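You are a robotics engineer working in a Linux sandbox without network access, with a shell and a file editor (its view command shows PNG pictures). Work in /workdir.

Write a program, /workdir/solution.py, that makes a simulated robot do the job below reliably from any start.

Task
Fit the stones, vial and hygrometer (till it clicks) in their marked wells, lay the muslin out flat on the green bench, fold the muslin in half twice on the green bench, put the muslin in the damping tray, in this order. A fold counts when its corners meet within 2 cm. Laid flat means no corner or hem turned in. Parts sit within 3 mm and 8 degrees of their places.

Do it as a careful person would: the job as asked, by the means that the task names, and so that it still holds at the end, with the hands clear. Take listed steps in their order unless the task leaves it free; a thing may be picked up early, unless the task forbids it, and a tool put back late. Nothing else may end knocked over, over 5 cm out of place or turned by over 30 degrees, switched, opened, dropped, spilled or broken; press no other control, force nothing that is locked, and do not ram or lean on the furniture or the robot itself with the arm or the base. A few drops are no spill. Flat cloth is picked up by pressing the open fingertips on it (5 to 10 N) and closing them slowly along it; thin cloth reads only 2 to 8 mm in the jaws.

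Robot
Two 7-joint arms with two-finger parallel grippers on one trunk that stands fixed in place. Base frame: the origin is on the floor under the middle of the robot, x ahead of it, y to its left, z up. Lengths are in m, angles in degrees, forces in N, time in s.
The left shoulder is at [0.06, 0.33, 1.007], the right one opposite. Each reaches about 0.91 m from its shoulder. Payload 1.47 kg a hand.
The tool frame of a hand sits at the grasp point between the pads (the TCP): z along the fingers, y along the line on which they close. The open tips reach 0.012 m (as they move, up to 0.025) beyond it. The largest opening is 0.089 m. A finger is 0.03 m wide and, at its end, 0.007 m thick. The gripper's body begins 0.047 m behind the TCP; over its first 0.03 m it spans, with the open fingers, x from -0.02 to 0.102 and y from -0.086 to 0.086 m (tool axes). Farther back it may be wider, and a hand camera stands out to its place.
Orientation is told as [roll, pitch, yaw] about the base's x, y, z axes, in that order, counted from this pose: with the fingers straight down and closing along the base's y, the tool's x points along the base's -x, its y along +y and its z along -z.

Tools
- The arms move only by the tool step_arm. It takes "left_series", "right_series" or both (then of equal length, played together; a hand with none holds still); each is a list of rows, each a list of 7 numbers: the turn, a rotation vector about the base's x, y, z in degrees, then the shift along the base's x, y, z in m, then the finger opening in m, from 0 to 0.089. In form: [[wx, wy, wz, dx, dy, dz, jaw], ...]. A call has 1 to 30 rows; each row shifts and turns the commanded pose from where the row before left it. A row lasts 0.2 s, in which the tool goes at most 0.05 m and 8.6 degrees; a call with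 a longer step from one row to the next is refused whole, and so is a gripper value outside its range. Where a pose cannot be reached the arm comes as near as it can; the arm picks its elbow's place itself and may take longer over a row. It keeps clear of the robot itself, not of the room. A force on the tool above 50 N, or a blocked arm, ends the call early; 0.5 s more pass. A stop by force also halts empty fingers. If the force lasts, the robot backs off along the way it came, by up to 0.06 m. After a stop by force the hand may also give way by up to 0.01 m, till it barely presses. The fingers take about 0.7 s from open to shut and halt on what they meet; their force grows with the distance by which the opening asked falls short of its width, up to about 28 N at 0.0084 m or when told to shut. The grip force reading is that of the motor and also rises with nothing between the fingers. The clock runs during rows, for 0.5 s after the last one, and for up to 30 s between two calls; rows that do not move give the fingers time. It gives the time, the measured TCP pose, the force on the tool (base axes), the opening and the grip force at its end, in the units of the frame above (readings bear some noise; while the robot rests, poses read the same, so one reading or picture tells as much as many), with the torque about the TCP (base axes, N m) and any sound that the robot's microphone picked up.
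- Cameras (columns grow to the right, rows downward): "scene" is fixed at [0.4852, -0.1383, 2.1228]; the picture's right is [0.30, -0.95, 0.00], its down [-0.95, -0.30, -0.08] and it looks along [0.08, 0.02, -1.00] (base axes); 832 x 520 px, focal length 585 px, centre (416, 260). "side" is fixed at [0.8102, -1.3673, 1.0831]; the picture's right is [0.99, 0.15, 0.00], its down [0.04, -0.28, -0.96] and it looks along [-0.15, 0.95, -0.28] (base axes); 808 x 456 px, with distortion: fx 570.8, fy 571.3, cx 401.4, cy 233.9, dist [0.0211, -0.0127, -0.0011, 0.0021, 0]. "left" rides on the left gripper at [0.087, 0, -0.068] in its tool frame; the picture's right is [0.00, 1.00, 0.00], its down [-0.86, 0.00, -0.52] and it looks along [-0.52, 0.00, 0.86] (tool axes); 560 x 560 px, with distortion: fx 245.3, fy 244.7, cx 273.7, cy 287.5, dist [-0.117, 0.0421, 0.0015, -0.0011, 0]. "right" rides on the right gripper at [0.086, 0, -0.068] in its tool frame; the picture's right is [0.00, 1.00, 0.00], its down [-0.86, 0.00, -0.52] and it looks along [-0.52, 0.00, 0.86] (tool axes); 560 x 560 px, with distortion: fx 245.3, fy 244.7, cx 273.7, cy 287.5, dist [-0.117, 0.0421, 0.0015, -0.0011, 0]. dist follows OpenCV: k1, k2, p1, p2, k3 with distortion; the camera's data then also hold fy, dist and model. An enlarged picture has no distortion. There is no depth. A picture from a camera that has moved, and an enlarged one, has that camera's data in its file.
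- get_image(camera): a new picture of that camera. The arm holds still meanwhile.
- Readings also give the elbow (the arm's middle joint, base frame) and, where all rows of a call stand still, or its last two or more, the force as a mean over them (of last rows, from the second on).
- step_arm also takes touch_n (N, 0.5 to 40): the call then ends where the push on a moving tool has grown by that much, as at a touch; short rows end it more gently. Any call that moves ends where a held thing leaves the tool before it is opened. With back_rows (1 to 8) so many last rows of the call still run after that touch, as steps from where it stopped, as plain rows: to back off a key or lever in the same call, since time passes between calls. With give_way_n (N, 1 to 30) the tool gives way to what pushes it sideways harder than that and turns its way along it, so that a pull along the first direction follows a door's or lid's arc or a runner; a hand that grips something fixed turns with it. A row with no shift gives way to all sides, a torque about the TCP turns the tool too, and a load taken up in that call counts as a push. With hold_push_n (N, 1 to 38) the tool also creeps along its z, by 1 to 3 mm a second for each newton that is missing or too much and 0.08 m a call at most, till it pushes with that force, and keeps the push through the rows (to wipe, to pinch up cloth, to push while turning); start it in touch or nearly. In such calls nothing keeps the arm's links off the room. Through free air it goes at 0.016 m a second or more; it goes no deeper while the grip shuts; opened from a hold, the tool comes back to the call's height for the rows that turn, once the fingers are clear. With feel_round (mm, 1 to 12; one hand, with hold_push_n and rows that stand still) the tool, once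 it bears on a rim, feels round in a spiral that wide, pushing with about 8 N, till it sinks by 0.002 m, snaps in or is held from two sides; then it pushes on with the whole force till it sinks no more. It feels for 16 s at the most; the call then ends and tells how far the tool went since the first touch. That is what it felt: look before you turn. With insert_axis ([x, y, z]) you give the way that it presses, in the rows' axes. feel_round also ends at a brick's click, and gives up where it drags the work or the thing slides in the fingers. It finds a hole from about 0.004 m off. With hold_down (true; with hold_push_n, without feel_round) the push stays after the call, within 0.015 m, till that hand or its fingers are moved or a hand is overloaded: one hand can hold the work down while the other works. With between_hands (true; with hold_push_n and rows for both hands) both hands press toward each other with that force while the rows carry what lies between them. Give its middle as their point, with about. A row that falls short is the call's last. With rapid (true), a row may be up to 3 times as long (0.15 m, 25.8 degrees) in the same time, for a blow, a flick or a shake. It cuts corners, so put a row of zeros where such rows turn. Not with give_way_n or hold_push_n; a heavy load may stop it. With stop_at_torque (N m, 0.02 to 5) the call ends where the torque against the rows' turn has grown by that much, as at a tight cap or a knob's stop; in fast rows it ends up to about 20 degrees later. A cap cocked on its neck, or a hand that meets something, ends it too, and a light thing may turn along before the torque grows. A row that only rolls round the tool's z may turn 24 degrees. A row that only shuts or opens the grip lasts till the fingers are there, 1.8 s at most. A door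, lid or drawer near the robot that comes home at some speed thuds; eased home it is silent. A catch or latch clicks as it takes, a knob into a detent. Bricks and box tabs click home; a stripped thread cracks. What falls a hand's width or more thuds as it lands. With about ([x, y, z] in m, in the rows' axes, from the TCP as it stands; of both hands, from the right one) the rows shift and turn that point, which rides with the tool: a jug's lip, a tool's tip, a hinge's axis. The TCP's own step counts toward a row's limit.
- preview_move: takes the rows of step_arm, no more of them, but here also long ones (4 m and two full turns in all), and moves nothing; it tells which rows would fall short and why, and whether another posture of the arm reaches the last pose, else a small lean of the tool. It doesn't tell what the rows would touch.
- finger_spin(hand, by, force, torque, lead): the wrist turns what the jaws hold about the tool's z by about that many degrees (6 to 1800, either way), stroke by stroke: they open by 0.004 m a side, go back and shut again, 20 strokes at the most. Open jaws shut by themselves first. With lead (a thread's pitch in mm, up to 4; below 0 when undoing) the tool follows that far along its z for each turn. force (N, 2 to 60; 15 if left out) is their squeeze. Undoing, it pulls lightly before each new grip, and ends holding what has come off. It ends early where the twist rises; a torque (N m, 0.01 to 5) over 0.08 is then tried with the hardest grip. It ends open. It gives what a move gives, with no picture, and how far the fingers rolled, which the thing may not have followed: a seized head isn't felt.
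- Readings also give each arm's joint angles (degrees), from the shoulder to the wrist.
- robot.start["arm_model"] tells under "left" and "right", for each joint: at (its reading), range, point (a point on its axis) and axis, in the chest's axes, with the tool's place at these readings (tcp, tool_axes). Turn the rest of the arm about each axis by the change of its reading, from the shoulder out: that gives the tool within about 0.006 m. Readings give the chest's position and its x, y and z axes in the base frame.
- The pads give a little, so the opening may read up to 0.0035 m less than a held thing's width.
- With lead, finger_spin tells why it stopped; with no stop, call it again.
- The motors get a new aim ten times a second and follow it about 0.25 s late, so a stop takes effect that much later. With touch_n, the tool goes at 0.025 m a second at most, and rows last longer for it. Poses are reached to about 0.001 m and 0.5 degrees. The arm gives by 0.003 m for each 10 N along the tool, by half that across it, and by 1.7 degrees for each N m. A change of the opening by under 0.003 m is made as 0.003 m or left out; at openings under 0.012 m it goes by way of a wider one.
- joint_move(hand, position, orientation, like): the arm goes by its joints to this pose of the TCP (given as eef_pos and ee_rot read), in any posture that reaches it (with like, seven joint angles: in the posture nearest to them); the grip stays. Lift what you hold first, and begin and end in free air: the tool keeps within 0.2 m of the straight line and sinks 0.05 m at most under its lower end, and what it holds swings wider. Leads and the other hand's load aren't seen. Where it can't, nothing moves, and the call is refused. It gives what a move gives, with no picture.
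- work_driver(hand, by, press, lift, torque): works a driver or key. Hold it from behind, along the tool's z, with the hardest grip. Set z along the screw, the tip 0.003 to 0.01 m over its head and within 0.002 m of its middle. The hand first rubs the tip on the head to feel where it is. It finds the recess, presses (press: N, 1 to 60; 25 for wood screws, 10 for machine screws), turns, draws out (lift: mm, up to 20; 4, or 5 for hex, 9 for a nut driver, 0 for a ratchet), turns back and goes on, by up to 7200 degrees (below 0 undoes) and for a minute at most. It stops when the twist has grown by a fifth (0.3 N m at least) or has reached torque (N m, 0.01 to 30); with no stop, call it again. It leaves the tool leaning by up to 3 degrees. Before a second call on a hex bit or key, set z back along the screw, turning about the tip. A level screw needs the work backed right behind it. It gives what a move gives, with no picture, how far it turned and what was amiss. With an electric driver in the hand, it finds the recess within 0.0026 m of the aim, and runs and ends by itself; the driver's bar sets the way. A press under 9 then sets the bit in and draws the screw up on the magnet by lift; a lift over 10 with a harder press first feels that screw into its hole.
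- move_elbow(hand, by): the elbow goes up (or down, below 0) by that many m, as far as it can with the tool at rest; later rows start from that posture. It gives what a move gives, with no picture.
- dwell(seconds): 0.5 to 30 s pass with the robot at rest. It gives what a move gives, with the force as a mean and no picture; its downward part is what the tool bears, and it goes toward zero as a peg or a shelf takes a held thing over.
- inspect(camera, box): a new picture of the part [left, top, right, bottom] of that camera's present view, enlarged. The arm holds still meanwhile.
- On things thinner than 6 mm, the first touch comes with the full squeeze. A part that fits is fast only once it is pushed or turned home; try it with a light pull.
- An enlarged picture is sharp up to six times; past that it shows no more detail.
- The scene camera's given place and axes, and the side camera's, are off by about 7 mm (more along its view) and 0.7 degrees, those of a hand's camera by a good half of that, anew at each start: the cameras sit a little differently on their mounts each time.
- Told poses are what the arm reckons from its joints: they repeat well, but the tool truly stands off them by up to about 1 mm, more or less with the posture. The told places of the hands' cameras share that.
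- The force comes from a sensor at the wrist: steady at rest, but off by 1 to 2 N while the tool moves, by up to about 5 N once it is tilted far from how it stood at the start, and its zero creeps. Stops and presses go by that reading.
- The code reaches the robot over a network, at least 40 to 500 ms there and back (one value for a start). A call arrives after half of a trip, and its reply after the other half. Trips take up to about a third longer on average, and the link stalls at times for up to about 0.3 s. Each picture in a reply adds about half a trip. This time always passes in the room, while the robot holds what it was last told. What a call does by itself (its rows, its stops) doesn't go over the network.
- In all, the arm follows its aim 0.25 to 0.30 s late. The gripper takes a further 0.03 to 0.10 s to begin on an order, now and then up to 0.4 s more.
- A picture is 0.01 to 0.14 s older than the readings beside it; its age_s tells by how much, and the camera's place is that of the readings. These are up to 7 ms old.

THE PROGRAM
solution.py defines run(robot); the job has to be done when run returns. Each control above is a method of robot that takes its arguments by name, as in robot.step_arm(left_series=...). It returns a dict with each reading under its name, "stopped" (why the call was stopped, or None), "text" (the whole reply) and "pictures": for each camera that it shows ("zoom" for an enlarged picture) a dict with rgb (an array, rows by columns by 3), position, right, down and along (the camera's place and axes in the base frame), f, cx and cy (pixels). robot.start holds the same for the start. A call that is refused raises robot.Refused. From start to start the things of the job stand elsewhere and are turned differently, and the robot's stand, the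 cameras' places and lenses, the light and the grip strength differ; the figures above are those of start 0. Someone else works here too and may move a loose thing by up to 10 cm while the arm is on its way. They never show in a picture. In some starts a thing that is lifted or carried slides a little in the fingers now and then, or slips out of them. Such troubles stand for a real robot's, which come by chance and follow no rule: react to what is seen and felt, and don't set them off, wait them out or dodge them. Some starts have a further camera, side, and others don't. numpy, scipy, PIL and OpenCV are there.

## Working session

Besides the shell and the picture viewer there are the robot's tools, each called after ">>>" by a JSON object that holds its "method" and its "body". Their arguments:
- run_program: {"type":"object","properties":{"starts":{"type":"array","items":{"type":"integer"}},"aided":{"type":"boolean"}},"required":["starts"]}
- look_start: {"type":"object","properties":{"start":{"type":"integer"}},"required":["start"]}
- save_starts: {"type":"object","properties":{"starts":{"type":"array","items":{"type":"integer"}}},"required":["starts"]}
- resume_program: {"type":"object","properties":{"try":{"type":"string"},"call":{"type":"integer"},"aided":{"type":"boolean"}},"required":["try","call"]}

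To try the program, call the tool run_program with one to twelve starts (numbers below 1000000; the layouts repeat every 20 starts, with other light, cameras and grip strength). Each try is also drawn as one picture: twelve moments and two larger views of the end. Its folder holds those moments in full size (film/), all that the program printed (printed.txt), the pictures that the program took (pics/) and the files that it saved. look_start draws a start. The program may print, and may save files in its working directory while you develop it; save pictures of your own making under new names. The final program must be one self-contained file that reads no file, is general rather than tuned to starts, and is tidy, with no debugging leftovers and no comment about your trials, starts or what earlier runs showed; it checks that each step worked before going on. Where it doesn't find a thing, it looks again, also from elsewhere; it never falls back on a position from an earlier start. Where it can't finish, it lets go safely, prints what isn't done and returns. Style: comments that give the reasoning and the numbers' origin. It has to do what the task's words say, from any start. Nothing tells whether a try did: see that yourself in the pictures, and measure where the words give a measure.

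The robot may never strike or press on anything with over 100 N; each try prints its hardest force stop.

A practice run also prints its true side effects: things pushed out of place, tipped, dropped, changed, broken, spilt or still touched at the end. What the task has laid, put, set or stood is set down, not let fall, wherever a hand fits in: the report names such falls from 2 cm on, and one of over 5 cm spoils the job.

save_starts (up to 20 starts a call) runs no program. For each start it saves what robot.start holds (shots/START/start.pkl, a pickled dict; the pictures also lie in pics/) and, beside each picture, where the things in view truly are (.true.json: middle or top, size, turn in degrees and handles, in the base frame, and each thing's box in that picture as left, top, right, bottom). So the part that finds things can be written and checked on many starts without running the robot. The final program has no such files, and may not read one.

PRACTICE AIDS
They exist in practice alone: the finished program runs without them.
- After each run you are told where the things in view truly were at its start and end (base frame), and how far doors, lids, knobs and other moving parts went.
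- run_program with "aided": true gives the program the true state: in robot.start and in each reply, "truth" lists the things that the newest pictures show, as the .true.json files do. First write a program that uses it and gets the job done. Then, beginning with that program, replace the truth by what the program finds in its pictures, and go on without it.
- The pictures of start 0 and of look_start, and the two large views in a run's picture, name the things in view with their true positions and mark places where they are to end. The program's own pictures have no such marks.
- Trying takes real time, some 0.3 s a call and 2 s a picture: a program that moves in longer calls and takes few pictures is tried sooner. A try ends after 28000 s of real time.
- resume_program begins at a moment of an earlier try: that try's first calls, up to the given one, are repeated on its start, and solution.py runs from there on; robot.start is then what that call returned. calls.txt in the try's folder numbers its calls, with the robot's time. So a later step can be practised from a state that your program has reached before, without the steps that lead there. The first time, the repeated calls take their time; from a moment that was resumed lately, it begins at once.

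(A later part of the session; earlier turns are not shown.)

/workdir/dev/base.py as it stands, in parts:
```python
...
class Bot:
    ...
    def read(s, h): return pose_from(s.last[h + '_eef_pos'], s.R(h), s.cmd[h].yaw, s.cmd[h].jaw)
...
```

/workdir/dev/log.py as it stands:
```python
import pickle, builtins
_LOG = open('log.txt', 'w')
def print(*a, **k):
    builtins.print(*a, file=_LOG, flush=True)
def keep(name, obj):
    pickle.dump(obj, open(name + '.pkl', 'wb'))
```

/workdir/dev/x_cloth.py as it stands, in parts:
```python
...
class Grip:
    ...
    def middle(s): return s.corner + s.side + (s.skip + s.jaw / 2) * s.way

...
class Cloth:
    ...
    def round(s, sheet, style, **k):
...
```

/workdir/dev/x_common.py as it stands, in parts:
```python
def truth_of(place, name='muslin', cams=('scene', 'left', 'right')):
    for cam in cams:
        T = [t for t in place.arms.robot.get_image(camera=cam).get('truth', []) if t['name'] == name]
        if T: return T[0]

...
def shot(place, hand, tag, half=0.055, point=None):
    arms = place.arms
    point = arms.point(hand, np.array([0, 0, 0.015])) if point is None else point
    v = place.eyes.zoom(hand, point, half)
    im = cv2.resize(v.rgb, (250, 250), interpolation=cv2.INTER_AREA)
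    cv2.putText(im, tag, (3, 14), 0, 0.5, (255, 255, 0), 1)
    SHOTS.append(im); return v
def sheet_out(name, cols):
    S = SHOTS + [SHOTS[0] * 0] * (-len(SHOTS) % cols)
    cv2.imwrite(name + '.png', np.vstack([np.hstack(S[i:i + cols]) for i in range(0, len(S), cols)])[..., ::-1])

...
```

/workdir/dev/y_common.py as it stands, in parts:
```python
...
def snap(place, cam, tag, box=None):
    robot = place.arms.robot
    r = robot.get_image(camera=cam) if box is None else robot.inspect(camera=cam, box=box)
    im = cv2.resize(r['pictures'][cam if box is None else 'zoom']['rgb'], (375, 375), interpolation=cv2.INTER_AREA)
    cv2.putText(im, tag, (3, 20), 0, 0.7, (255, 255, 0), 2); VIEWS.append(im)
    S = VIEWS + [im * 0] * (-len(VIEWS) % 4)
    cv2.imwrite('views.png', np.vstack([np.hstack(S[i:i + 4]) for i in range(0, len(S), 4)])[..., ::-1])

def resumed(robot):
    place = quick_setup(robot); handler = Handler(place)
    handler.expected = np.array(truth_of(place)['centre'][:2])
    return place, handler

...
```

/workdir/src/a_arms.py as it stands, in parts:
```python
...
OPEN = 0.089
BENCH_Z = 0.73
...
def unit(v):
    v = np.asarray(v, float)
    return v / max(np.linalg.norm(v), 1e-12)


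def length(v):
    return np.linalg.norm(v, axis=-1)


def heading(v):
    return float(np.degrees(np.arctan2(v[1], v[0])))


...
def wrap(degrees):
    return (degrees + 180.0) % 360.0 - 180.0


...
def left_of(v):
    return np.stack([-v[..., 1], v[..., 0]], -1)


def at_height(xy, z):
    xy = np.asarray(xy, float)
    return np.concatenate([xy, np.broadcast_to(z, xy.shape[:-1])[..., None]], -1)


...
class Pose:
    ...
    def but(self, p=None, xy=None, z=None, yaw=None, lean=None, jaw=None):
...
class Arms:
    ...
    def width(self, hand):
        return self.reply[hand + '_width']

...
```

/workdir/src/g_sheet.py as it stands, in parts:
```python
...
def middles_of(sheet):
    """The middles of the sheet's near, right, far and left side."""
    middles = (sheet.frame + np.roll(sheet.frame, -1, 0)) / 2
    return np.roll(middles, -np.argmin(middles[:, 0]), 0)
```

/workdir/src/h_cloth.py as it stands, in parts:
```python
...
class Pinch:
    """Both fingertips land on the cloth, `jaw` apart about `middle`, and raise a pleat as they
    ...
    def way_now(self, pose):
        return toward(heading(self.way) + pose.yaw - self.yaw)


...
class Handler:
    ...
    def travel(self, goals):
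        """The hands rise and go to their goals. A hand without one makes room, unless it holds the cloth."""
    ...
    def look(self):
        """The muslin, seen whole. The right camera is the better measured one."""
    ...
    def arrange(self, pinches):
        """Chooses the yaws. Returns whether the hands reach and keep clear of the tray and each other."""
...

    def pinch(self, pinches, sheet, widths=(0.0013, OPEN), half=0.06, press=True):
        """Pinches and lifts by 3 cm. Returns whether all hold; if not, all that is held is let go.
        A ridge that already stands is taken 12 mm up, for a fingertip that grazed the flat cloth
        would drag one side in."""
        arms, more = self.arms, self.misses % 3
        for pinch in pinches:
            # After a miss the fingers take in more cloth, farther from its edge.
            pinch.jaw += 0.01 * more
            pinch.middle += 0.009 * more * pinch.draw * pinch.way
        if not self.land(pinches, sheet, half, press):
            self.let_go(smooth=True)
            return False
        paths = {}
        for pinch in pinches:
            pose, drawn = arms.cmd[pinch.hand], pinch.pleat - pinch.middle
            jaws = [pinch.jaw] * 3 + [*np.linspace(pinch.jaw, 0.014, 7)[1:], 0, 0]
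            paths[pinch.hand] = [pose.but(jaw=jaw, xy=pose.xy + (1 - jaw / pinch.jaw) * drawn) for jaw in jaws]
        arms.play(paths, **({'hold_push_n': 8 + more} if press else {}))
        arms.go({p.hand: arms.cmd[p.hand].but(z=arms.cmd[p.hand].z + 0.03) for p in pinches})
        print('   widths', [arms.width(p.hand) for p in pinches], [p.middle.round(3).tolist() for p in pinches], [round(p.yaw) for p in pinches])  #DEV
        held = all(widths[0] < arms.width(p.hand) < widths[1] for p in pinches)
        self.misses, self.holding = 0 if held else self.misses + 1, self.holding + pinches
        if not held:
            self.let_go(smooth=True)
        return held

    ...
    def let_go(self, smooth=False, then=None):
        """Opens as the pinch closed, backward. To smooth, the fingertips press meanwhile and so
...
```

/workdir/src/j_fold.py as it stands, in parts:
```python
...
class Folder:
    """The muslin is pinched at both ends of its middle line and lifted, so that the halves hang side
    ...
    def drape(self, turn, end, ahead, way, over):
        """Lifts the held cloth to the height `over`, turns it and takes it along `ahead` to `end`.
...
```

```bash
cd /workdir && ls -t dev | head -30; cat buildx.sh; for r in 034 035 038 045; do echo "== $r"; ls runs/${r}_*; cat runs/${r}_*/log.txt | cut -c1-200 | head -30; done; tail -60 runs/038_start300/solution.py
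```

```text
pks.py
z5.py
lg2.sh
mock.py
z4.py
z3.py
y_common.py
report.py
land.py
z2.py
z1.py
lg.sh
t17.py
t22.py
t21.py
t20.py
t19.py
curl.py
sh.py
y6.py
y5.py
pk.py
t18.py
tucks.py
y4.py
crop.py
t16.py
y3.py
source.py
y2.py
#!/bin/sh
cat dev/log.py src/[a-j]_*.py dev/report.py dev/x_common.py dev/y_common.py $1 > solution.py; python -m py_compile solution.py
== 034
calls.txt
film
film.png
joints.txt
log.txt
look1.pkl
look2.pkl
look3.pkl
look4.pkl
look5.pkl
pics
plans.png
printed.txt
solution.py
views.png
fingers left [ 0.9  2.3 -0.7] 0.14
fingers right [ 0.2 -1.5 -3.3] 0.13
band -0.211 0.39 middle 0.089 near 0.33
LOOK 1  t527 a0.26 0.26 size [168, 174, 180, 181] gaps [0, 1, 6, 2] dent 1 true [2, 4, 6, 12, 13, 14]
   fit 199 0.81 0.34
   shift right [-2.  2.] 0.98
   widths [0.0019] [[0.446, 0.046]] [140]
LOOK 2  t553 a0.26 0.27 size [160, 184, 176, 189] gaps [6, 10, 5, 7] dent 2 true [4, 12, 12, 12, 16, 18]
   shift right [0. 0.] 0.97
   widths [0.0027] [[0.442, 0.039]] [144]
TRUE carried [[291, -264, 794], [318, -274, 781], [255, -321, 743], [244, -336, 742]] sides [32, 87, 19, 100] top 0.965 [0.087, 0.0027]
TRUE rim [[375, -350, 760], [396, -350, 749], [304, -372, 731], [299, -397, 731]] sides [24, 96, 25, 94] top 0.923 [0.087, 0.0027]
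TRUE carried [[417, -413, 758], [424, -393, 738], [342, -428, 766], [342, -442, 768]] sides [29, 93, 14, 81] top 0.783 [0.087, 0.0027]
stow True
LOOK 3 tray t590 a0.23 0.24 size [185, 143, 159, 182] gaps [12, 11, 15, 10] dent 10 true [15, 27, 73, 77, 93, 99]
   shift right [ -1. -12.] 0.95
   widths [0.003] [[0.501, -0.524]] [242]
TRUE rim [[414, -360, 900], [412, -365, 889], [341, -406, 843], [328, -441, 840]] sides [12, 94, 37, 133] top 1.065 [0.087, 0.003]
TRUE carried [[331, -265, 811], [328, -270, 801], [250, -299, 755], [234, -333, 750]] sides [12, 95, 38, 133] top 0.977 [0.087, 0.003]
TRUE rim [[417, -358, 771], [414, -359, 761], [316, -374, 731], [299, -412, 731]] sides [10, 104, 42, 136] top 0.935 [0.087, 0.003]
TRUE carried [[482, -411, 739], [471, -403, 738], [369, -425, 738], [359, -445, 738]] sides [14, 104, 22, 128] top 0.793 [0.087, 0.003]
stow True
LOOK 4 tray t627 a0.24 0.25 size [165, 160, 164, 192] gaps [16, 19, 24, 9] dent 11 true [14, 24, 104, 114, 119, 127]
   shift right [ -6. -10.] 0.94
   widths [0.0027] [[0.498, -0.556]] [226]
TRUE carried [[324, -268, 815], [326, -270, 803], [233, -309, 769], [248, -354, 770]] sides [12, 106, 47, 123] top 0.977 [0.087, 0.0027]
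TRUE rim [[417, -368, 774], [417, -371, 761], [323, -401, 731], [326, -441, 734]] sides [13, 103, 40, 123] top 0.935 [0.087, 0.0027]
TRUE carried [[465, -410, 742], [456, -400, 738], [373, -450, 738], [370, -466, 739]] sides [14, 97, 16, 110] top 0.791 [0.087, 0.0027]
stow True
LOOK 5 tray t662 a0.24 0.25 size [169, 154, 225, 144] gaps [46, 11, 23, 0] dent 27 true [13, 18, 99, 101, 112, 112]
== 035
calls.txt
film
film.png
joints.txt
log.txt
look1.pkl
look2.pkl
pics
plans.png
printed.txt
solution.py
views.png
fingers left [ 0.9  2.3 -0.8] 0.14
fingers right [-0.4 -0.6 -3. ] 0.13
band -0.211 0.39 middle 0.089 near 0.33
LOOK 1  t528 a0.26 0.26 size [167, 174, 179, 181] gaps [0, 1, 6, 3] dent 1 true [2, 4, 6, 12, 13, 14]
   fit 204 0.79 0.33
   shift right [-2.  2.] 0.99
   widths [0.0027] [[0.432, 0.027]] [141]
TRUE tow [[509, 160, 733], [512, 162, 731], [507, 167, 731], [497, 159, 731]] sides [4, 7, 13, 12] top 0.807 [0.087, 0.0027]
TRUE tow [[496, 54, 733], [497, 57, 731], [490, 58, 731], [486, 47, 731]] sides [4, 7, 12, 12] top 0.807 [0.087, 0.0027]
TRUE tow [[546, -52, 733], [547, -48, 731], [540, -49, 731], [538, -61, 731]] sides [5, 7, 12, 12] top 0.807 [0.087, 0.0027]
TRUE tow [[616, -145, 733], [616, -142, 731], [609, -143, 731], [608, -155, 731]] sides [4, 7, 12, 13] top 0.807 [0.087, 0.0027]
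TRUE tow [[662, -168, 733], [664, -166, 731], [657, -163, 731], [649, -173, 731]] sides [3, 8, 13, 14] top 0.807 [0.087, 0.0027]
TRUE tow [[714, -249, 733], [717, -249, 731], [714, -242, 731], [699, -243, 732]] sides [4, 8, 15, 16] top 0.807 [0.087, 0.0027]
TRUE tow [[676, -343, 733], [679, -343, 731], [678, -336, 731], [664, -332, 731]] sides [4, 7, 15, 16] top 0.803 [0.087, 0.0027]
TRUE tow [[592, -413, 768], [593, -414, 768], [591, -406, 764], [591, -403, 760]] sides [1, 9, 5, 13] top 0.787 [0.087, 0.0027]
TRUE tow [[558, -429, 740], [561, -429, 739], [560, -422, 738], [558, -420, 738]] sides [3, 7, 3, 9] top 0.769 [0.087, 0.0027]
stow True
LOOK 2 tray t581 a0.24 0.25 size [172, 157, 168, 180] gaps [4, 2, 7, 3] dent 2 true [3, 4, 7, 8, 9, 10]
== 038
calls.txt
film
film.png
joints.txt
log.txt
look1.pkl
look2.pkl
pics
plans.png
printed.txt
solution.py
views.png
fingers left [ 1.6  2.  -0.8] 0.13
fingers right [ 1.2 -1.2 -3.9] 0.14
band -0.211 0.39 middle 0.089 near 0.33
LOOK 1  t449 a0.51 0.5 size [167, 167, 353, 354] gaps [1, 6, 7, 0] dent 4 true [3, 4, 352, 355, 355, 358]
   shift right [-2.  0.] 0.85
   widths [0.0023] [[0.425, 0.089]] [181]
TRUE pinched [[551, -83, 731], [553, -81, 731], [554, 265, 731], [553, 262, 732]] sides [3, 346, 3, 345] top 0.772 [0.0866, 0.0023]
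TRUE carried [[541, -62, 731], [543, -61, 731], [541, 247, 731], [539, 244, 732]] sides [2, 308, 4, 306] top 0.772 [0.0866, 0.0023]
   widths [0.0027] [[0.508, 0.09]] [181]
TRUE pinched [[550, -46, 731], [551, -44, 731], [550, 228, 731], [548, 225, 732]] sides [2, 272, 4, 271] top 0.795 [0.0027, 0.0023]
TRUE carried [[766, 185, 739], [766, 182, 736], [761, 190, 733], [743, 184, 740]] sides [4, 10, 20, 23] top 0.914 [0.0027, 0.0023]
TRUE carried [[583, 186, 732], [585, 184, 732], [586, 188, 731], [574, 188, 731]] sides [3, 4, 12, 9] top 0.762 [0.003, 0.0023]
LOOK 2 fold2 t507 a0.26 0.26 size [168, 171, 179, 183] gaps [1, 2, 4, 1] dent 1 true [2, 3, 4, 10, 12, 12]
== 045
calls.txt
film
film.png
joints.txt
log.txt
look1.pkl
look2.pkl
pics
plans.png
printed.txt
solution.py
views.png
fingers left [ 3.8 -3.6  1.3] 0.16
fingers right [ 1.7  5.  -3.1] 0.15
band -0.061 0.44 middle 0.149 near 0.3
LOOK 1  t679 a0.52 0.5 size [170, 168, 355, 362] gaps [1, 3, 5, 0] skew [0, 2, 3, 10] dent 2 z 13 true [12, 13, 347, 350, 357, 360]
REL strip [[0, -178, 13], [3, -175, 1], [-1, 182, 1], [-1, 172, 7]] spread 360 [0.0876, 0.0888]
   shift right [-3.  0.] 0.86
   widths [0.0024] [[0.395, 0.148]] [181]
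   widths [0.0105] [[0.486, 0.149]] [181]
REL base [[-4, 37, 10], [41, -63, 2], [2, -33, 1], [-39, 60, 1]] spread 147 [0.0027, 0.0024]
   J [35.2, 4.3, -11.2, 152.2, 145.2, 6.7, -30.3] [78.7, 28.6, -25.6, 139.9, -3.8, -16.6, -26.9]
REL lean45 [[-3, 35, 14], [50, -62, 10], [2, -40, 1], [-49, 68, 1]] spread 164 [0.0024, 0.0021]
   J [-40.6, 49.5, 57.3, 164.9, 19.0, -66.9, 62.2] [98.6, 47.5, -44.1, 136.0, 11.2, -29.4, -26.4]
REL steep+drag [[-4, 46, 13], [48, -73, 1], [-6, -48, 1], [-39, 76, 1]] spread 173 [0.0027, 0.0024]
   J [-102.5, -6.0, 128.3, 154.1, 138.2, 9.7, -19.6] [76.3, 28.2, -20.8, 140.0, 6.4, -17.1, -36.5]
REL lean45 drag [[-11, 43, 13], [47, -69, 26], [13, -51, 1], [-47, 76, 1]] spread 175 [0.0024, 0.0021]
   J [-109.7, -10.0, 128.9, 153.4, 170.5, 27.5, -56.7] [87.4, 42.6, -28.5, 133.8, 30.1, -32.2, -49.5]
REL base [[-3, 47, 12], [48, -83, 1], [-2, -48, 1], [-44, 84, 1]] spread 191 [0.0027, 0.0024]
   J [-103.8, -6.2, 130.0, 153.6, 138.6, 9.0, -19.9] [70.6, 27.7, -11.5, 138.9, 23.6, -17.4, -53.1]
REL let go [[-2, 46, 12], [49, -83, 1], [-2, -48, 1], [-44, 84, 1]] spread 191 [0.0636, 0.0492]
   unwind left [-142.3, 34.2, 127.1, 128.9, -27.5, 75.0, -2.5]
   unwind right [156.0, 26.3, -122.3, 107.7, 29.3, 67.7, -20.9]
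LOOK 2  t785 a0.34 0.33 size [167, 277, 294, 173] gaps [15, 32, 0, 103] skew [90, 90, 2, 90] dent 36 z 12 true [58, 62, 95, 139, 139, 191]
    im = cv2.resize(v.rgb, (250, 250), interpolation=cv2.INTER_AREA)
    cv2.putText(im, tag, (3, 14), 0, 0.5, (255, 255, 0), 1)
    SHOTS.append(im); return v
def sheet_out(name, cols):
    S = SHOTS + [SHOTS[0] * 0] * (-len(SHOTS) % cols)
    cv2.imwrite(name + '.png', np.vstack([np.hstack(S[i:i + cols]) for i in range(0, len(S), cols)])[..., ::-1])

def hem_at(place, hand, p, into, span=0.03):
    v = place.eyes.zoom(hand, at_height(p, CLOTH_Z), 0.06)
    plan = Map(p, 0.06, 0.0005); m = cloth_mask(place, plan, v)
    t = np.arange(-span, span, 0.0005)
    vals = sample(m.astype(float), plan.cells(p + t[:, None] * into))
    return p + t[np.argmax(vals > 0.5)] * into

def joints(arms): print('   J', arms.reply['left_joint angles'], arms.reply['right_joint angles'])

LAYOUTS = np.array([[0.473, -0.455], [0.417, -0.452], [0.374, -0.443], [0.383, -0.423], [0.398, -0.531], [0.411, -0.387], [0.469, -0.233], [0.39, -0.42], [0.374, -0.465], [0.467, -0.307], [0.421, -0.522], [0.342, -0.477], [0.431, -0.475], [0.435, -0.273], [0.369, -0.479], [0.499, -0.283], [0.413, -0.336], [0.5, -0.389], [0.449, -0.397], [0.474, -0.303]])
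def layout(place): return int(np.argmin(length(LAYOUTS - place.tray.centre)))

def corners(place, tag):
    t = truth_of(place, cams=('right', 'left', 'scene'))
    C = np.array(t['own_corners']); mm = lambda a: (np.asarray(a) * 1e3).round().astype(int).tolist()
    print('TRUE', tag, mm(C), 'sides', mm(length(C - np.roll(C, -1, 0))), 'top', t.get('top_z'), [place.arms.width(h) for h in HANDS])

VIEWS = []
def snap(place, cam, tag, box=None):
    robot = place.arms.robot
    r = robot.get_image(camera=cam) if box is None else robot.inspect(camera=cam, box=box)
    im = cv2.resize(r['pictures'][cam if box is None else 'zoom']['rgb'], (375, 375), interpolation=cv2.INTER_AREA)
    cv2.putText(im, tag, (3, 20), 0, 0.7, (255, 255, 0), 2); VIEWS.append(im)
    S = VIEWS + [im * 0] * (-len(VIEWS) % 4)
    cv2.imwrite('views.png', np.vstack([np.hstack(S[i:i + 4]) for i in range(0, len(S), 4)])[..., ::-1])

def resumed(robot):
    place = quick_setup(robot); handler = Handler(place)
    handler.expected = np.array(truth_of(place)['centre'][:2])
    return place, handler

def finish(place, handler, folder, packet):
    print('stow', folder.stow(packet)); note('tray')
    handler.look_at('right', place.tray.centre)
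    v = place.eyes.zoom('right', at_height(place.tray.centre, BAY_Z), 0.24)
    report(handler, v, Sheet(evenly(evenly(place.tray.xy(BAY_MIDDLE + BAY_HALF * SQUARE).repeat(20, 0)))), BAY_Z)

ROUNDS = 5
def run(robot):
    import traceback
    try:
        place, handler = resumed(robot)
        arms = place.arms; folder = Folder(handler); sheet = handler.look()
        carry, pinch = handler.carry, handler.pinch
        def hooked(stations, **o):
            r = carry(stations, **o); corners(place, 'carried'); snap(place, 'right', 'carried'); snap(place, 'left', 'carried'); return r
        def pinched(*a, **o):
            r = pinch(*a, **o); corners(place, 'pinched'); snap(place, 'right', 'pinched'); snap(place, 'left', 'pinched'); return r
        handler.carry, handler.pinch = hooked, pinched
        note('fold2')
        packet = folder.fold(sheet, folder.take_strip)
    except Exception:
        print(traceback.format_exc())
```

```bash
cd /workdir && cat src/a_arms.py src/e_bench.py
```

```text
import itertools

import cv2
import numpy as np
from scipy import ndimage, optimize
from scipy.spatial.transform import Rotation

HANDS = ('left', 'right')
SHOULDER = {'left': np.array([0.06, 0.33, 1.007]), 'right': np.array([0.06, -0.33, 1.007])}
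OPEN = 0.089
BENCH_Z = 0.73
FINGERS_DOWN = np.diag([-1.0, 1.0, -1.0])      # the tool's axes at roll = pitch = yaw = 0


class Failed(Exception):
    """A step of the job could not be finished."""


# ---------------------------------------------------------------- plane geometry

def unit(v):
    v = np.asarray(v, float)
    return v / max(np.linalg.norm(v), 1e-12)


def length(v):
    return np.linalg.norm(v, axis=-1)


def heading(v):
    return float(np.degrees(np.arctan2(v[1], v[0])))


def toward(degrees):
    a = np.radians(degrees)
    return np.stack([np.cos(a), np.sin(a)], -1)


def wrap(degrees):
    return (degrees + 180.0) % 360.0 - 180.0


def cross(a, b):
    return a[..., 0] * b[..., 1] - a[..., 1] * b[..., 0]


def left_of(v):
    return np.stack([-v[..., 1], v[..., 0]], -1)


def at_height(xy, z):
    xy = np.asarray(xy, float)
    return np.concatenate([xy, np.broadcast_to(z, xy.shape[:-1])[..., None]], -1)


def other(hand):
    return 'left' if hand == 'right' else 'right'


# ---------------------------------------------------------------- moving the arms

def tip_length(jaw):
    """How far the fingertips reach beyond the TCP: they swing on an arc as they close."""
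    return float(np.interp(jaw, [0, 0.015, 0.03, 0.05, 0.07, OPEN],
                           [0.0243, 0.0249, 0.0248, 0.0227, 0.0185, 0.012]))


class Pose:
    """Place of the TCP, yaw, lean and opening. The yaw is not wrapped, so that it also tells
    which way round the wrist turns. The lean points where the fingers point, in degrees."""

    def __init__(self, p, yaw, lean=(0, 0), jaw=0.0):
        self.p, self.yaw = np.array(p, float), float(yaw)
        self.lean, self.jaw = np.array(lean, float), float(jaw)

    @classmethod
    def from_axes(cls, p, axes, near_yaw, jaw):
        z = axes[:, 2]
        lean = unit(z[:2]) * np.degrees(np.arctan2(length(z[:2]), -z[2]))
        upright = Rotation.from_rotvec([-lean[1], lean[0], 0], degrees=True).as_matrix()
        yaw = heading((upright @ axes @ FINGERS_DOWN)[:, 0])
        return cls(p, near_yaw + wrap(yaw - near_yaw), lean, jaw)

    @property
    def xy(self):
        return self.p[:2]

    @property
    def z(self):
        return self.p[2]

    @property
    def axes(self):
        lean = Rotation.from_rotvec([self.lean[1], -self.lean[0], 0], degrees=True)
        return (lean * Rotation.from_euler('z', self.yaw, degrees=True)).as_matrix() @ FINGERS_DOWN

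    def but(self, p=None, xy=None, z=None, yaw=None, lean=None, jaw=None):
        p = np.array(self.p if p is None else p, float)
        if xy is not None:
            p[:2] = xy
        if z is not None:
            p[2] = z
        return Pose(p, self.yaw if yaw is None else yaw, self.lean if lean is None else lean,
                    self.jaw if jaw is None else jaw)

    def mix(self, to, t):
        return Pose(self.p + t * (to.p - self.p), self.yaw + t * (to.yaw - self.yaw),
                    self.lean + t * (to.lean - self.lean), self.jaw + t * (to.jaw - self.jaw))


def azimuth(hand, p):
    return heading(np.asarray(p)[:2] - SHOULDER[hand][:2])


def spare_reach(hand, pose):
    """By the arm model the wrist lies 0.247 m behind the TCP and 0.076 m toward the shoulder,
    and can get 0.649 m away from the shoulder."""
    z, d = pose.axes[:, 2], pose.p - SHOULDER[hand]
    out = unit([d[0], d[1], 0])
    return 0.649 - length(d - 0.247 * z - 0.076 * unit(out - z * (out @ z)))


def leaned(hand, pose, way=None, most=60):
    """The pose, with the fingers leaning outward just so far that the arm reaches it."""
    way = unit(pose.xy - SHOULDER[hand][:2]) if way is None else np.asarray(way, float)
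    for angle in np.arange(0, most + 0.1, 2.5):
        result = pose.but(lean=pose.lean + angle * way)
        if spare_reach(hand, result) >= 0.02:
            break
    return result


class Arms:
    """Turns poses into rows of step_arm and keeps track of what was commanded."""

    def __init__(self, robot):
        self.robot, self.reply, self.heard, self.cmd = robot, robot.start, '', {}
        for hand in HANDS:
            wrist = self.reply[hand + '_joint angles'][6] * (1 if hand == 'left' else -1)
            place, width = self.reply[hand + '_eef_pos'], self.width(hand)
            self.cmd[hand] = Pose.from_axes(place, self.axes(hand), azimuth(hand, place) + 180 + wrist,
                                            width if width > 0.01 else 0.0)

    def axes(self, hand):
        turn = Rotation.from_euler('xyz', self.reply[hand + '_ee_rot'], degrees=True)
        return turn.as_matrix() @ FINGERS_DOWN

    def pose(self, hand):
        cmd = self.cmd[hand]
        return Pose.from_axes(self.reply[hand + '_eef_pos'], self.axes(hand), cmd.yaw, cmd.jaw)

    def width(self, hand):
        return self.reply[hand + '_width']

    def force(self, hand):
        return np.array(self.reply[hand + '_wrist_force'])

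    def wrist_yaw(self, hand, places, yaw, period=180, near=None):
        """Of the yaws that equal this one but for the period, the one nearest to `near` that the
        wrist can hold at all the places. Its stop lies where the yaw equals the arm's azimuth."""
        azimuths = [azimuth(hand, p) for p in np.atleast_2d(places)]
        low, high = max(azimuths) + 12, min(azimuths) + 348
        near = self.cmd[hand].yaw if near is None else near
        options = yaw + period * np.arange(-8, 9)
        beyond = np.maximum(np.maximum(low - options, options - high), 0)
        return float(np.clip(options[np.argmin(1000 * beyond + abs(options - near))], low, high))

    def play(self, paths, **options):
        """One row for each pose of the paths. Returns why the robot stopped early, or None."""
        for first in range(0, len(next(iter(paths.values()))), 30):
            series = {}
            for hand, path in paths.items():
                rows = series[hand + '_series'] = []
                for pose in path[first:first + 30]:
                    before, self.cmd[hand] = self.cmd[hand], pose
                    turn = Rotation.from_matrix(pose.axes @ before.axes.T).as_rotvec(degrees=True)
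                    rows.append([float(v) for v in (*turn, *(pose.p - before.p), np.clip(pose.jaw, 0, OPEN))])
            self.reply = self.robot.step_arm(**series, **options)
            self.heard += self.reply['text']
            extra = [l for l in self.reply['text'].split('\n') if not l.startswith(('time', 'left_', 'right_', 'chest', 'stopped')) and 'joints allow' not in l]  #DEV
            if extra: print('   TEXT', extra)  #DEV
            stopped = self.reply['stopped']
            open('joints.txt', 'a').write('%.1f %s\n' % (self.reply['time'], '  |  '.join('%s y%.0f l%s %s' % (self.cmd[h].p.round(2), self.cmd[h].yaw, self.cmd[h].lean.round(), np.round(self.reply[h + '_joint angles']).astype(int).tolist()) for h in HANDS)))  #DEV
            push = options.get('hold_push_n', 0)
            lag = max(length(self.pose(hand).p - self.cmd[hand].p) for hand in paths)
            if not stopped and not push and lag > 0.008: print('   lag', self.reply['time'], [(self.pose(h).p - self.cmd[h].p).round(3).tolist() for h in paths])  #DEV
            if not stopped and not push and lag > 0.03:
                stopped = 'the arm fell short'
            if stopped or push:
                for hand in paths:
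                    # A pushing tool has crept along its axis, and gives by 0.3 mm a newton.
                    reached = self.pose(hand)
                    self.cmd[hand] = reached.but(p=reached.p + 0.0003 * push * (not stopped) * reached.axes[:, 2])
            if stopped:
                if 'touch_n' not in options or 'force on the tool changed' not in stopped: print('   STOP', self.reply['time'], stopped)  #DEV
                return stopped
        return None

    def go(self, goals, step=0.045, turn=8.0, rest=0, **options):
        """Moves the hands together through their goals (a pose or a list of poses each)."""
        goals = {h: g if isinstance(g, list) else [g] for h, g in goals.items()}
        paths = {h: [self.cmd[h]] for h in goals}
        for k in range(max(map(len, goals.values()))):
            legs = {h: (paths[h][-1], g[min(k, len(g) - 1)]) for h, g in goals.items()}
            rows = max(max(length(b.p - a.p) / step, (abs(b.yaw - a.yaw) + length(b.lean - a.lean)) / turn, 1)
                       for a, b in legs.values())
            rows = int(np.ceil(rows - 1e-9))
            for h, (a, b) in legs.items():
                paths[h] += [a.mix(b, (i + 1) / rows) for i in range(rows)]
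        return self.play({h: path[1:] + [path[-1]] * rest for h, path in paths.items()}, **options)

    def unwind(self, hand):
        """While the upper arm stands upright, joints 1 and 3 can drift against each other toward their
        stops, and a wrist that was straight can come out bent the other way. This turns them back;
        it needs free air round the hand."""
        pose, joints = self.pose(hand), self.reply[hand + '_joint angles']
        if (abs(joints[2]) > 50 or joints[5] < 0) and pose.z > 0.95:
            print('   unwind', hand, self.reply[hand + '_joint angles'])  #DEV
            try:
                self.reply = self.robot.joint_move(hand=hand, position=pose.p.tolist(),
                                                   orientation=list(self.reply[hand + '_ee_rot']),
                                                   like=[azimuth(hand, pose.p), 0, 0, 110, 0, 75, 0])
            except self.robot.Refused:
                print('   REFUSED')  #DEV
                return
            self.cmd[hand] = self.pose(hand)

    def point(self, hand, in_tool):
        """Where a point that rides with the tool is now."""
        return self.pose(hand).p + self.axes(hand) @ in_tool

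    def settle(self, hand, xy, in_tool=np.zeros(3)):
        """Brings that point over xy, taking out the millimetre or so by which the arm misses a pose."""
        for _ in range(3):
            miss = xy - self.point(hand, in_tool)[:2]
            if length(miss) > 0.00025:
                self.go({hand: self.cmd[hand].but(xy=self.cmd[hand].xy + miss)})

    def touch_down(self, hand, lowest, force=3, step=0.004):
        """Lowers the hand till it feels something. Returns whether it did."""
        return bool(self.go({hand: self.cmd[hand].but(z=lowest)}, step=step, touch_n=force))


# ---------------------------------------------------------------- the workplace

class Workplace:
    """What all steps share: the arms, the cameras, and where the bench and the tray are."""

    def __init__(self, robot):
        self.arms = Arms(robot)
        self.eyes = Eyes(self.arms)
        self.bench = self.tray = None

    def survey(self):
        """Each camera looks down on its half of the bench from three places."""
        arms, eyes = self.arms, self.eyes
        views = {hand: [eyes.look(hand)] for hand in HANDS}
        arms.go({hand: arms.cmd[hand].but(xy=SHOULDER[hand][:2] + [0.38, 0], z=1.1, jaw=OPEN) for hand in HANDS})
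        for x, y, turn in ((0.42, 0.36, 110), (0.58, 0.33, 180)):
            goals = {}
            for hand, side in zip(HANDS, (1, -1)):
                target = np.array([x, side * y, BENCH_Z])
                goals[hand] = eyes.pose_to_see(hand, target + [0, 0, 0.55], target, 180 + side * (turn - 180))
            arms.go(goals)
            for hand in HANDS:
                views[hand].append(eyes.look(hand))
        plan = Map((0.65, -0.15), 0.9, 0.004)
        green = np.zeros((plan.size, plan.size), bool)
        for hand in HANDS:
            eyes.mount_by_fingers(hand, views[hand])
            views[hand] = [view.mounted(eyes.mount[hand]) for view in views[hand]]
            for view in views[hand]:
                warm, yellow, shown = plan.tints(view, BENCH_Z)
                green |= shown & (abs(warm) < 0.09) & (abs(yellow) < 0.12)
        green = cv2.morphologyEx(green.astype(np.uint8), cv2.MORPH_OPEN, np.ones((7, 7), np.uint8))
        self.bench = hull(plan.outlines(green)[0])
        cv2.imwrite('bench.png', np.hstack([cv2.polylines(plan.draw(v, BENCH_Z)[0], [plan.cells(self.bench).astype(np.int32)], True, (255, 0, 0)) for h in HANDS for v in views[h][1:]])[..., ::-1])  #DEV
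        self.tray = next(filter(None, map(spot_tray, views['right'][::-1] + views['left'][::-1])), None)
        if self.tray is None:
            raise Failed('the tray was not found')

    def view_from(self, hand, camera, target, yaw=None):
        """Takes the camera there, well above everything on the bench, and looks."""
        out, now = at_height(unit(camera[:2] - SHOULDER[hand][:2]), 0), self.arms.cmd[hand]
        for aside in np.arange(0, 0.1, 0.01):
            # The elbow is at its stop when the wrist comes within 0.15 m of the shoulder.
            pose = self.eyes.pose_to_see(hand, camera + aside * out, target, yaw)
            if spare_reach(hand, pose) < 0.47:
                break
        self.arms.go({hand: [now.but(z=max(now.z, min(pose.z, 0.88))), pose]})
        return self.eyes.look(hand)

    def track_tray(self, view):
        """Updates the tray's place from the view. Returns whether it shows the tray."""
        tray = self.tray.fitted(view)
        if tray is None:
            tray = spot_tray(view)
            tray = tray and tray.fitted(view)
        self.tray = tray or self.tray
        return tray is not None

    def tray_views(self):
        """Views of the tray and what lies round it, from one side after another."""
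        for u, v, height in ((0, 0.08, 0.3), (0, -0.12, 0.32), (0.1, 0.1, 0.48), (-0.1, -0.1, 0.48)):
            target = np.array([*self.tray.xy([u, v]), STRIP_Z])
            yaw = self.arms.wrist_yaw('right', target, self.tray.yaw)
            view = self.view_from('right', target + [0, 0, height], target, yaw)
            if self.track_tray(view):
                yield view

    def see_tray(self):
        view = next(self.tray_views(), None)
        if view is None:
            raise Failed('the tray was not found')
        return view

    def calibrate(self):
        """The wells leave half a millimetre of play, so the right camera's mount is measured on
        the strip: from several heights, sides and yaws, which tell its shifts from its tilts."""
        hand = 'right'
        for _ in range(3):
            views, trays = [], []
            middle = np.array([*self.tray.xy([0, 0.12]), STRIP_Z])
            yaw = self.arms.wrist_yaw(hand, middle, self.tray.yaw)
            spin = 1 if yaw - azimuth(hand, middle) < 180 else -1
            for u, v, height, turn in ((0, 0, 0.32, 150), (0, 0, 0.2, 90), (0.08, 0.03, 0.2, 0), (-0.08, 0.03, 0.2, 0)):
                target = middle + [*np.array([u, v]) @ self.tray.frame, 0]
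                view = self.view_from(hand, target + [0, 0, height], target, yaw + spin * turn)
                tray = spot_tray(view)
                tray = tray and tray.fitted(view, free_height=True)
                if tray:
                    views.append(view)
                    trays.append(tray)
            if len(views) >= 3:
                mount, tray, misfit = mount_by_tray(views, trays, self.eyes.mount[hand])
                print('mount', len(views), (mount[:3] * 1e3).round(1), np.degrees(mount[3:]).round(2), round(misfit * 1e3, 2), tray.centre.round(4), round(tray.yaw, 1))  #DEV
                if misfit < 0.0008:
                    self.eyes.mount[hand], self.tray = mount, tray
                    return
            self.see_tray()
        raise Failed('the wells could not be measured')
```

```bash
cd /workdir && cat dev/x_common.py | head -50; cat dev/z4.py; grep -n "t=28[5-9]\|28[5-9]\.\|29[0-2]\." runs/047_start361/calls.txt | head -20; ls runs/047_start36[13]/pics | grep side | head -3
```

```text
def truth_of(place, name='muslin', cams=('scene', 'left', 'right')):
    for cam in cams:
        T = [t for t in place.arms.robot.get_image(camera=cam).get('truth', []) if t['name'] == name]
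        if T: return T[0]

def quick_setup(robot):
    """skips survey and calibration; bench and tray from the truth"""
    place = Workplace(robot); arms, eyes = place.arms, place.eyes
    T = {}
    for c in ('scene', 'left', 'right'):
        for t in robot.get_image(camera=c)['truth']: T.setdefault(t['name'], t)
    x, y, _ = T['green bench']['top']
    place.bench = np.array([[x - .39, y - .59], [x + .39, y - .59], [x + .39, y + .36], [x + .16, y + .59], [x - .39, y + .59]])
    tr = T['damping tray']; place.tray = Tray(*tr['centre'][:2], tr['yaw'])
    arms.go({hand: arms.cmd[hand].but(z=max(0.95, arms.cmd[hand].z), jaw=OPEN) for hand in HANDS})
    arms.go({hand: Pose([0.42, s * 0.27, 1.05], 180, jaw=OPEN) for hand, s in zip(HANDS, (1, -1))})
    for h in HANDS: eyes.mount_by_fingers(h, [eyes.look(h)])
    return place

SHOTS = []
def shot(place, hand, tag, half=0.055, point=None):
    arms = place.arms
    point = arms.point(hand, np.array([0, 0, 0.015])) if point is None else point
    v = place.eyes.zoom(hand, point, half)
    im = cv2.resize(v.rgb, (250, 250), interpolation=cv2.INTER_AREA)
    cv2.putText(im, tag, (3, 14), 0, 0.5, (255, 255, 0), 1)
    SHOTS.append(im); return v
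def sheet_out(name, cols):
    S = SHOTS + [SHOTS[0] * 0] * (-len(SHOTS) % cols)
    cv2.imwrite(name + '.png', np.vstack([np.hstack(S[i:i + cols]) for i in range(0, len(S), cols)])[..., ::-1])

def hem_at(place, hand, p, into, span=0.03):
    v = place.eyes.zoom(hand, at_height(p, CLOTH_Z), 0.06)
    plan = Map(p, 0.06, 0.0005); m = cloth_mask(place, plan, v)
    t = np.arange(-span, span, 0.0005)
    vals = sample(m.astype(float), plan.cells(p + t[:, None] * into))
    return p + t[np.argmax(vals > 0.5)] * into

def joints(arms): print('   J', arms.reply['left_joint angles'], arms.reply['right_joint angles'])

LAYOUTS = np.array([[0.473, -0.455], [0.417, -0.452], [0.374, -0.443], [0.383, -0.423], [0.398, -0.531], [0.411, -0.387], [0.469, -0.233], [0.39, -0.42], [0.374, -0.465], [0.467, -0.307], [0.421, -0.522], [0.342, -0.477], [0.431, -0.475], [0.435, -0.273], [0.369, -0.479], [0.499, -0.283], [0.413, -0.336], [0.5, -0.389], [0.449, -0.397], [0.474, -0.303]])
def layout(place): return int(np.argmin(length(LAYOUTS - place.tray.centre)))

def run(robot):
    import traceback
    try:
        place, handler = resumed(robot)
        arms = place.arms; folder = Folder(handler); strip = handler.look(); rel(place, 'strip')
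        hanging = folder.take_strip(strip); touch = BENCH_Z + hanging; cmd = arms.cmd
        ahead = np.array([-1.0, 0]); B = BENCH_Z
        V = [('base', 0.39, [(0.33, touch + 0.01, 0), (0.15, touch - 0.02, 0), (0.035, B + 0.05, 25), (0, B + 0.034, 25)]),
             ('lean45', 0.45, [(0.29, touch + 0.01, 0), (0.15, touch - 0.02, 0), (0.05, B + 0.06, 45), (0, B + 0.048, 45)]),
             ('steep+drag', 0.39, [(0.33, touch + 0.01, 0), (0.25, touch - 0.02, 0), (0.13, B + 0.05, 25), (0.1, B + 0.034, 25), (0, B + 0.034, 25)]),
             ('lean45 drag', 0.45, [(0.29, touch + 0.01, 0), (0.21, touch - 0.02, 0), (0.1, B + 0.06, 45), (0.07, B + 0.046, 45), (0, B + 0.046, 45)]),
             ('base', 0.39, [(0.33, touch + 0.01, 0), (0.15, touch - 0.02, 0), (0.035, B + 0.05, 25), (0, B + 0.034, 25)])]
        for k, (tag, x, way) in enumerate(V):
            turn = wrap(90 - heading(cmd['left'].xy - cmd['right'].xy))
            ok = folder.drape(turn, np.array([x, handler.middle]), ahead, way, touch + 0.045)
            rel(place, tag); joints(arms); snap(place, 'left', tag, [130, 130, 430, 430])
            if not ok: return
            for p in handler.holding:
                p.lean = np.array(p.lean) @ toward(np.array([turn, turn + 90]))
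            if k < len(V) - 1:
                handler.carry([{p.hand: cmd[p.hand].but(xy=cmd[p.hand].xy + [0.12, 0], z=touch + 0.03, lean=p.lean) for p in handler.holding}], step=0.03)
        for pinch in handler.holding:
            pinch.draw, pinch.way = True, pinch.way * np.sign(pinch.way_now(cmd[pinch.hand]) @ ahead)
        handler.let_go(); rel(place, 'let go')
        handler.expected = np.array([0.48, handler.middle]); handler.look()
    except Exception:
        print(traceback.format_exc())
131:131 286.5 s joint_move
132:132 289.0 s joint_move
133:133 289.1 s inspect
134:134 289.6 s get_image
000_side.json
000_side.png
000_side.json
```

```bash
cd /workdir && cp -r src src_bak6 && python - <<'E'
s=open('src/h_cloth.py').read()
s=s.replace("def pinch(self, pinches, sheet, widths=(0.0013, OPEN), half=0.06, press=True):","def pinch(self, pinches, sheet, widths=(0.0013, OPEN), half=0.06, press=True, lift=0.03):")
s=s.replace("z=arms.cmd[p.hand].z + 0.03) for p in pinches})\n        print('   widths'","z=arms.cmd[p.hand].z + lift) for p in pinches})\n        print('   widths'")
open('src/h_cloth.py','w').write(s)
E
cat dev/y_common.py | tail -22
cat > dev/z6.py <<'E'

def true_corners(place):
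    return np.array(truth_of(place, cams=('left', 'right', 'scene'))['own_corners'])
mm = lambda a: (np.asarray(a) * 1e3).round().astype(int).tolist()

def take(place, handler, strip, lift=0.015, draw=0.035, wide=0.07, higher=0.0, offset=0.03, jaw=0.05):
    arms = place.arms
    near, right, far, left = middles_of(strip); line = unit(far - near); across = left_of(line)
    first = Pinch('right', near + offset * line, across, jaw, draw=False, lean=20 * line)
    second = Pinch('left', far - 0.028 * line, across, wide, draw=False, lean=-15 * line)
    planned = first.middle.copy()
    assert handler.arrange([first]) and handler.arrange([second])
    first.yaw = second.yaw = 180 + heading(line); second.floor += higher
    C0 = true_corners(place); order = np.lexsort((C0[:, 2], C0[:, 1] < strip.centre[1]))
    place.order = order[[3, 2, 0, 1]]   # turned left: the left half goes to the robot's side?
    def moved():
        C = true_corners(place); return mm(((C - C0)[:, :2] @ across * -np.sign((C0[:, :2] - strip.centre) @ across))[order])
    assert handler.pinch([first], strip, (0.0005, OPEN), half=0.12, lift=lift)
    m0 = moved(); shot(place, 'right', 'pinched', 0.1, at_height(second.middle, 0.74))
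    pose = arms.cmd['right']
    assert handler.carry([{'right': pose.but(xy=pose.xy - draw * line)}], step=0.01)
    second.middle += first.middle - planned - draw * line
    m1 = moved()
    handler.travel({'left': [second.pose(0.14).but(jaw=OPEN), second.pose(0.06).but(jaw=OPEN)]})
    target = at_height(second.middle, 0.745)
    shot(place, 'left', 'ridge', 0.085, target)
    assert handler.pinch([second], None, (-1, OPEN), press=False, lift=0.02)
    m2 = moved(); shot(place, 'left', '%.1f' % (arms.width('left') * 1e3), 0.085, target); sheet_out('ridge', 4)
    print('TRIAL w', arms.width('right'), arms.width('left'), 'drawn', m0, m1, m2)
    return length(left - right) / 2

def state(place, tag):
    C = true_corners(place)[place.order[::-1]]
    print('STATE', tag.ljust(12), 'x', mm(C[:, 0] - C[:, 0].max()), 'y', mm(C[:, 1] - C[:, 1].max()), 'z', mm(C[:, 2] - 0.73), 'spread', mm(max(length(a - b) for a, b in itertools.combinations(C, 2))), 'hand', mm(place.arms.cmd['left'].p), 'xmax', mm(C[:, 0].max()))

def side(place, tag, dz=-0.06):
    p = place.arms.cmd['right'].p + [0.03, 0, dz]; d = np.load if 0 else None
    pic = place.arms.robot.get_image(camera='side')['pictures']['side']
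    q = p - np.array(pic['position']); u = pic['cx'] + pic['f'] * (q @ pic['right']) / (q @ pic['along']); v = pic['cy'] + pic['f'] * (q @ pic['down']) / (q @ pic['along'])
    snap(place, 'side', tag, [int(u - 55), int(v - 55), int(u + 55), int(v + 55)])

def run(robot):
    import traceback
    try:
        place, handler = resumed(robot)
        arms = place.arms; folder = Folder(handler); strip = handler.look()
        hanging = take(place, handler, strip); touch = BENCH_Z + hanging; cmd = arms.cmd
        ahead = np.array([-1.0, 0]); B = BENCH_Z; end = np.array([handler.near + 0.12, handler.middle])
        turn = wrap(90 - heading(cmd['left'].xy - cmd['right'].xy))
        carry = handler.carry
        def hooked(stations, **o):
            if o.get('rest'):
                r = carry(stations, **o); state(place, 'hanging'); snap(place, 'left', 'hang', [130, 130, 430, 430]); side(place, 'hang', -0.1); return r
            for k, s in enumerate(stations):
                r = carry([s], **o); state(place, 'station%d' % k); snap(place, 'left', 'st%d' % k, [30, 130, 530, 550]); side(place, 'st%d' % k)
            return r
        handler.carry = hooked
        way = [(0.31, touch + 0.01, 0), (0.15, touch - 0.02, 0), (0.035, B + 0.05, 25), (0, B + 0.034, 25), (-0.05, B + 0.034, 25)]
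        folder.drape(turn, end, ahead, way, touch + 0.045)
        for pinch in handler.holding:
            pinch.draw, pinch.way = True, pinch.way * np.sign(pinch.way_now(cmd[pinch.hand]) @ ahead)
        handler.let_go(); state(place, 'let go'); snap(place, 'left', 'go', [30, 130, 530, 550]); side(place, 'go')
    except Exception:
        print(traceback.format_exc())
E
./buildx.sh dev/z6.py
```

```text
    place = quick_setup(robot); handler = Handler(place)
    handler.expected = np.array(truth_of(place)['centre'][:2])
    return place, handler

def finish(place, handler, folder, packet):
    print('stow', folder.stow(packet)); note('tray')
    handler.look_at('right', place.tray.centre)
    v = place.eyes.zoom('right', at_height(place.tray.centre, BAY_Z), 0.24)
    report(handler, v, Sheet(evenly(evenly(place.tray.xy(BAY_MIDDLE + BAY_HALF * SQUARE).repeat(20, 0)))), BAY_Z)

def rel(place, tag):
    """true corners in mm from their mean"""
    t = truth_of(place, cams=('right', 'left', 'scene')); C = np.array(t['own_corners'])
    print('REL', tag, ((C - [*C[:, :2].mean(0), 0.73]) * 1e3).round().astype(int).tolist(), 'spread', round(1e3 * max(length(a - b) for a in C for b in C)), [place.arms.width(h) for h in HANDS])

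def watch_folds(place, handler):
    carry, pinch, let_go = handler.carry, handler.pinch, handler.let_go
    def wrap_(f, tag):
        def g(*a, **o):
            r = f(*a, **o); rel(place, tag); return r
        return g
    handler.carry, handler.pinch, handler.let_go = wrap_(carry, 'carried'), wrap_(pinch, 'pinched'), wrap_(let_go, 'let go')
```

>>> {"method": "resume_program", "body": {"try": "047_start361", "call": 132, "aided": true}}

```text
start 361: the program ran to its end; ended at 349 s after 61 calls; force stops 0; side effects: none; picture: runs/048_start361/film.png
truly, at the start (base frame, m): damping tray middle [0.417, -0.452, 0.745], turned -1.0 degrees; clay stone middle [0.361, -0.561, 0.749], turned 179.0 degrees; clay stone middle [0.362, -0.493, 0.749], turned 179.0 degrees; clay stone middle [0.363, -0.425, 0.749], turned 179.0 degrees; water vial middle [0.472, -0.453, 0.774], turned 179.0 degrees; hygrometer middle [0.471, -0.553, 0.748], turned -1.0 degrees; muslin middle [0.603, 0.324, 0.752], its own corners [[0.617, 0.384, 0.731], [0.698, 0.327, 0.743], [0.575, 0.279, 0.753], [0.521, 0.374, 0.731]], 16% lying open; green bench top [0.58, -0.18, 0.73], turned -90.0 degrees; damper top [0.417, -0.495, 0.737], turned -1.0 degrees
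truly, at the end (base frame, m): damping tray middle [0.417, -0.452, 0.745], turned -1.0 degrees; clay stone middle [0.361, -0.561, 0.749], turned 179.0 degrees; clay stone middle [0.362, -0.493, 0.749], turned 179.0 degrees; clay stone middle [0.363, -0.425, 0.749], turned 179.0 degrees; water vial middle [0.472, -0.453, 0.774], turned 179.0 degrees; hygrometer middle [0.471, -0.553, 0.748], turned -1.0 degrees; muslin middle [0.448, 0.1, 0.733], its own corners [[0.537, 0.173, 0.734], [0.516, 0.176, 0.741], [0.522, 0.193, 0.731], [0.527, 0.183, 0.737]], 27% lying open; green bench top [0.58, -0.18, 0.73], turned -90.0 degrees; damper top [0.417, -0.495, 0.737], turned -1.0 degrees
```

```bash
cd /workdir && cat runs/048_start361/log.txt | cut -c1-220; python -c "
from PIL import Image
a=Image.open('runs/048_start361/ridge.png'); b=Image.open('runs/048_start361/views.png')
m=Image.new('RGB',(max(a.size[0],b.size[0]),a.size[1]+b.size[1])); m.paste(a,(0,0)); m.paste(b,(0,a.size[1])); m.save('v/m.png')"
```

```text
fingers left [-1.7 -2.8  5.6] 0.19
fingers right [-1.1  2.6  2.1] 0.15
band -0.207 0.39 middle 0.092 near 0.3
LOOK 1  t298 a0.50 0.49 size [167, 165, 355, 352] gaps [1, 4, 4, 1] skew [1, 5, 5, 4] dent 3 z 9 true [9, 10, 343, 347, 352, 356]
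   shift right [1. 0.] 0.92
   widths [0.01] [[0.448, 0.089]] [181]
   widths [0.003] [[0.521, 0.09]] [181]
TRIAL w 0.01 0.003 drawn [8, 8, 7, 7] [33, 33, 28, 27] [48, 49, 35, 41]
STATE hanging      x [-29, -7, -8, 0] y [0, -6, -14, -2] z [16, 14, 5, 34] spread 34 hand [730, 150, 917] xmax 742
STATE station0     x [-21, -12, 0, -17] y [0, -10, -17, -11] z [1, 6, 1, 10] spread 27 hand [570, 150, 887] xmax 622
STATE station1     x [-16, -10, 0, -20] y [0, -10, -18, -13] z [1, 7, 5, 10] spread 24 hand [455, 150, 780] xmax 611
STATE station2     x [-15, -10, 0, -21] y [0, -11, -20, -17] z [1, 7, 4, 10] spread 25 hand [420, 150, 764] xmax 584
STATE station3     x [-15, -11, 0, -22] y [0, -11, -20, -17] z [1, 7, 4, 10] spread 25 hand [370, 150, 764] xmax 536
STATE let go       x [-15, -10, 0, -21] y [0, -10, -20, -17] z [1, 7, 4, 11] spread 25 hand [407, 151, 820] xmax 537
```

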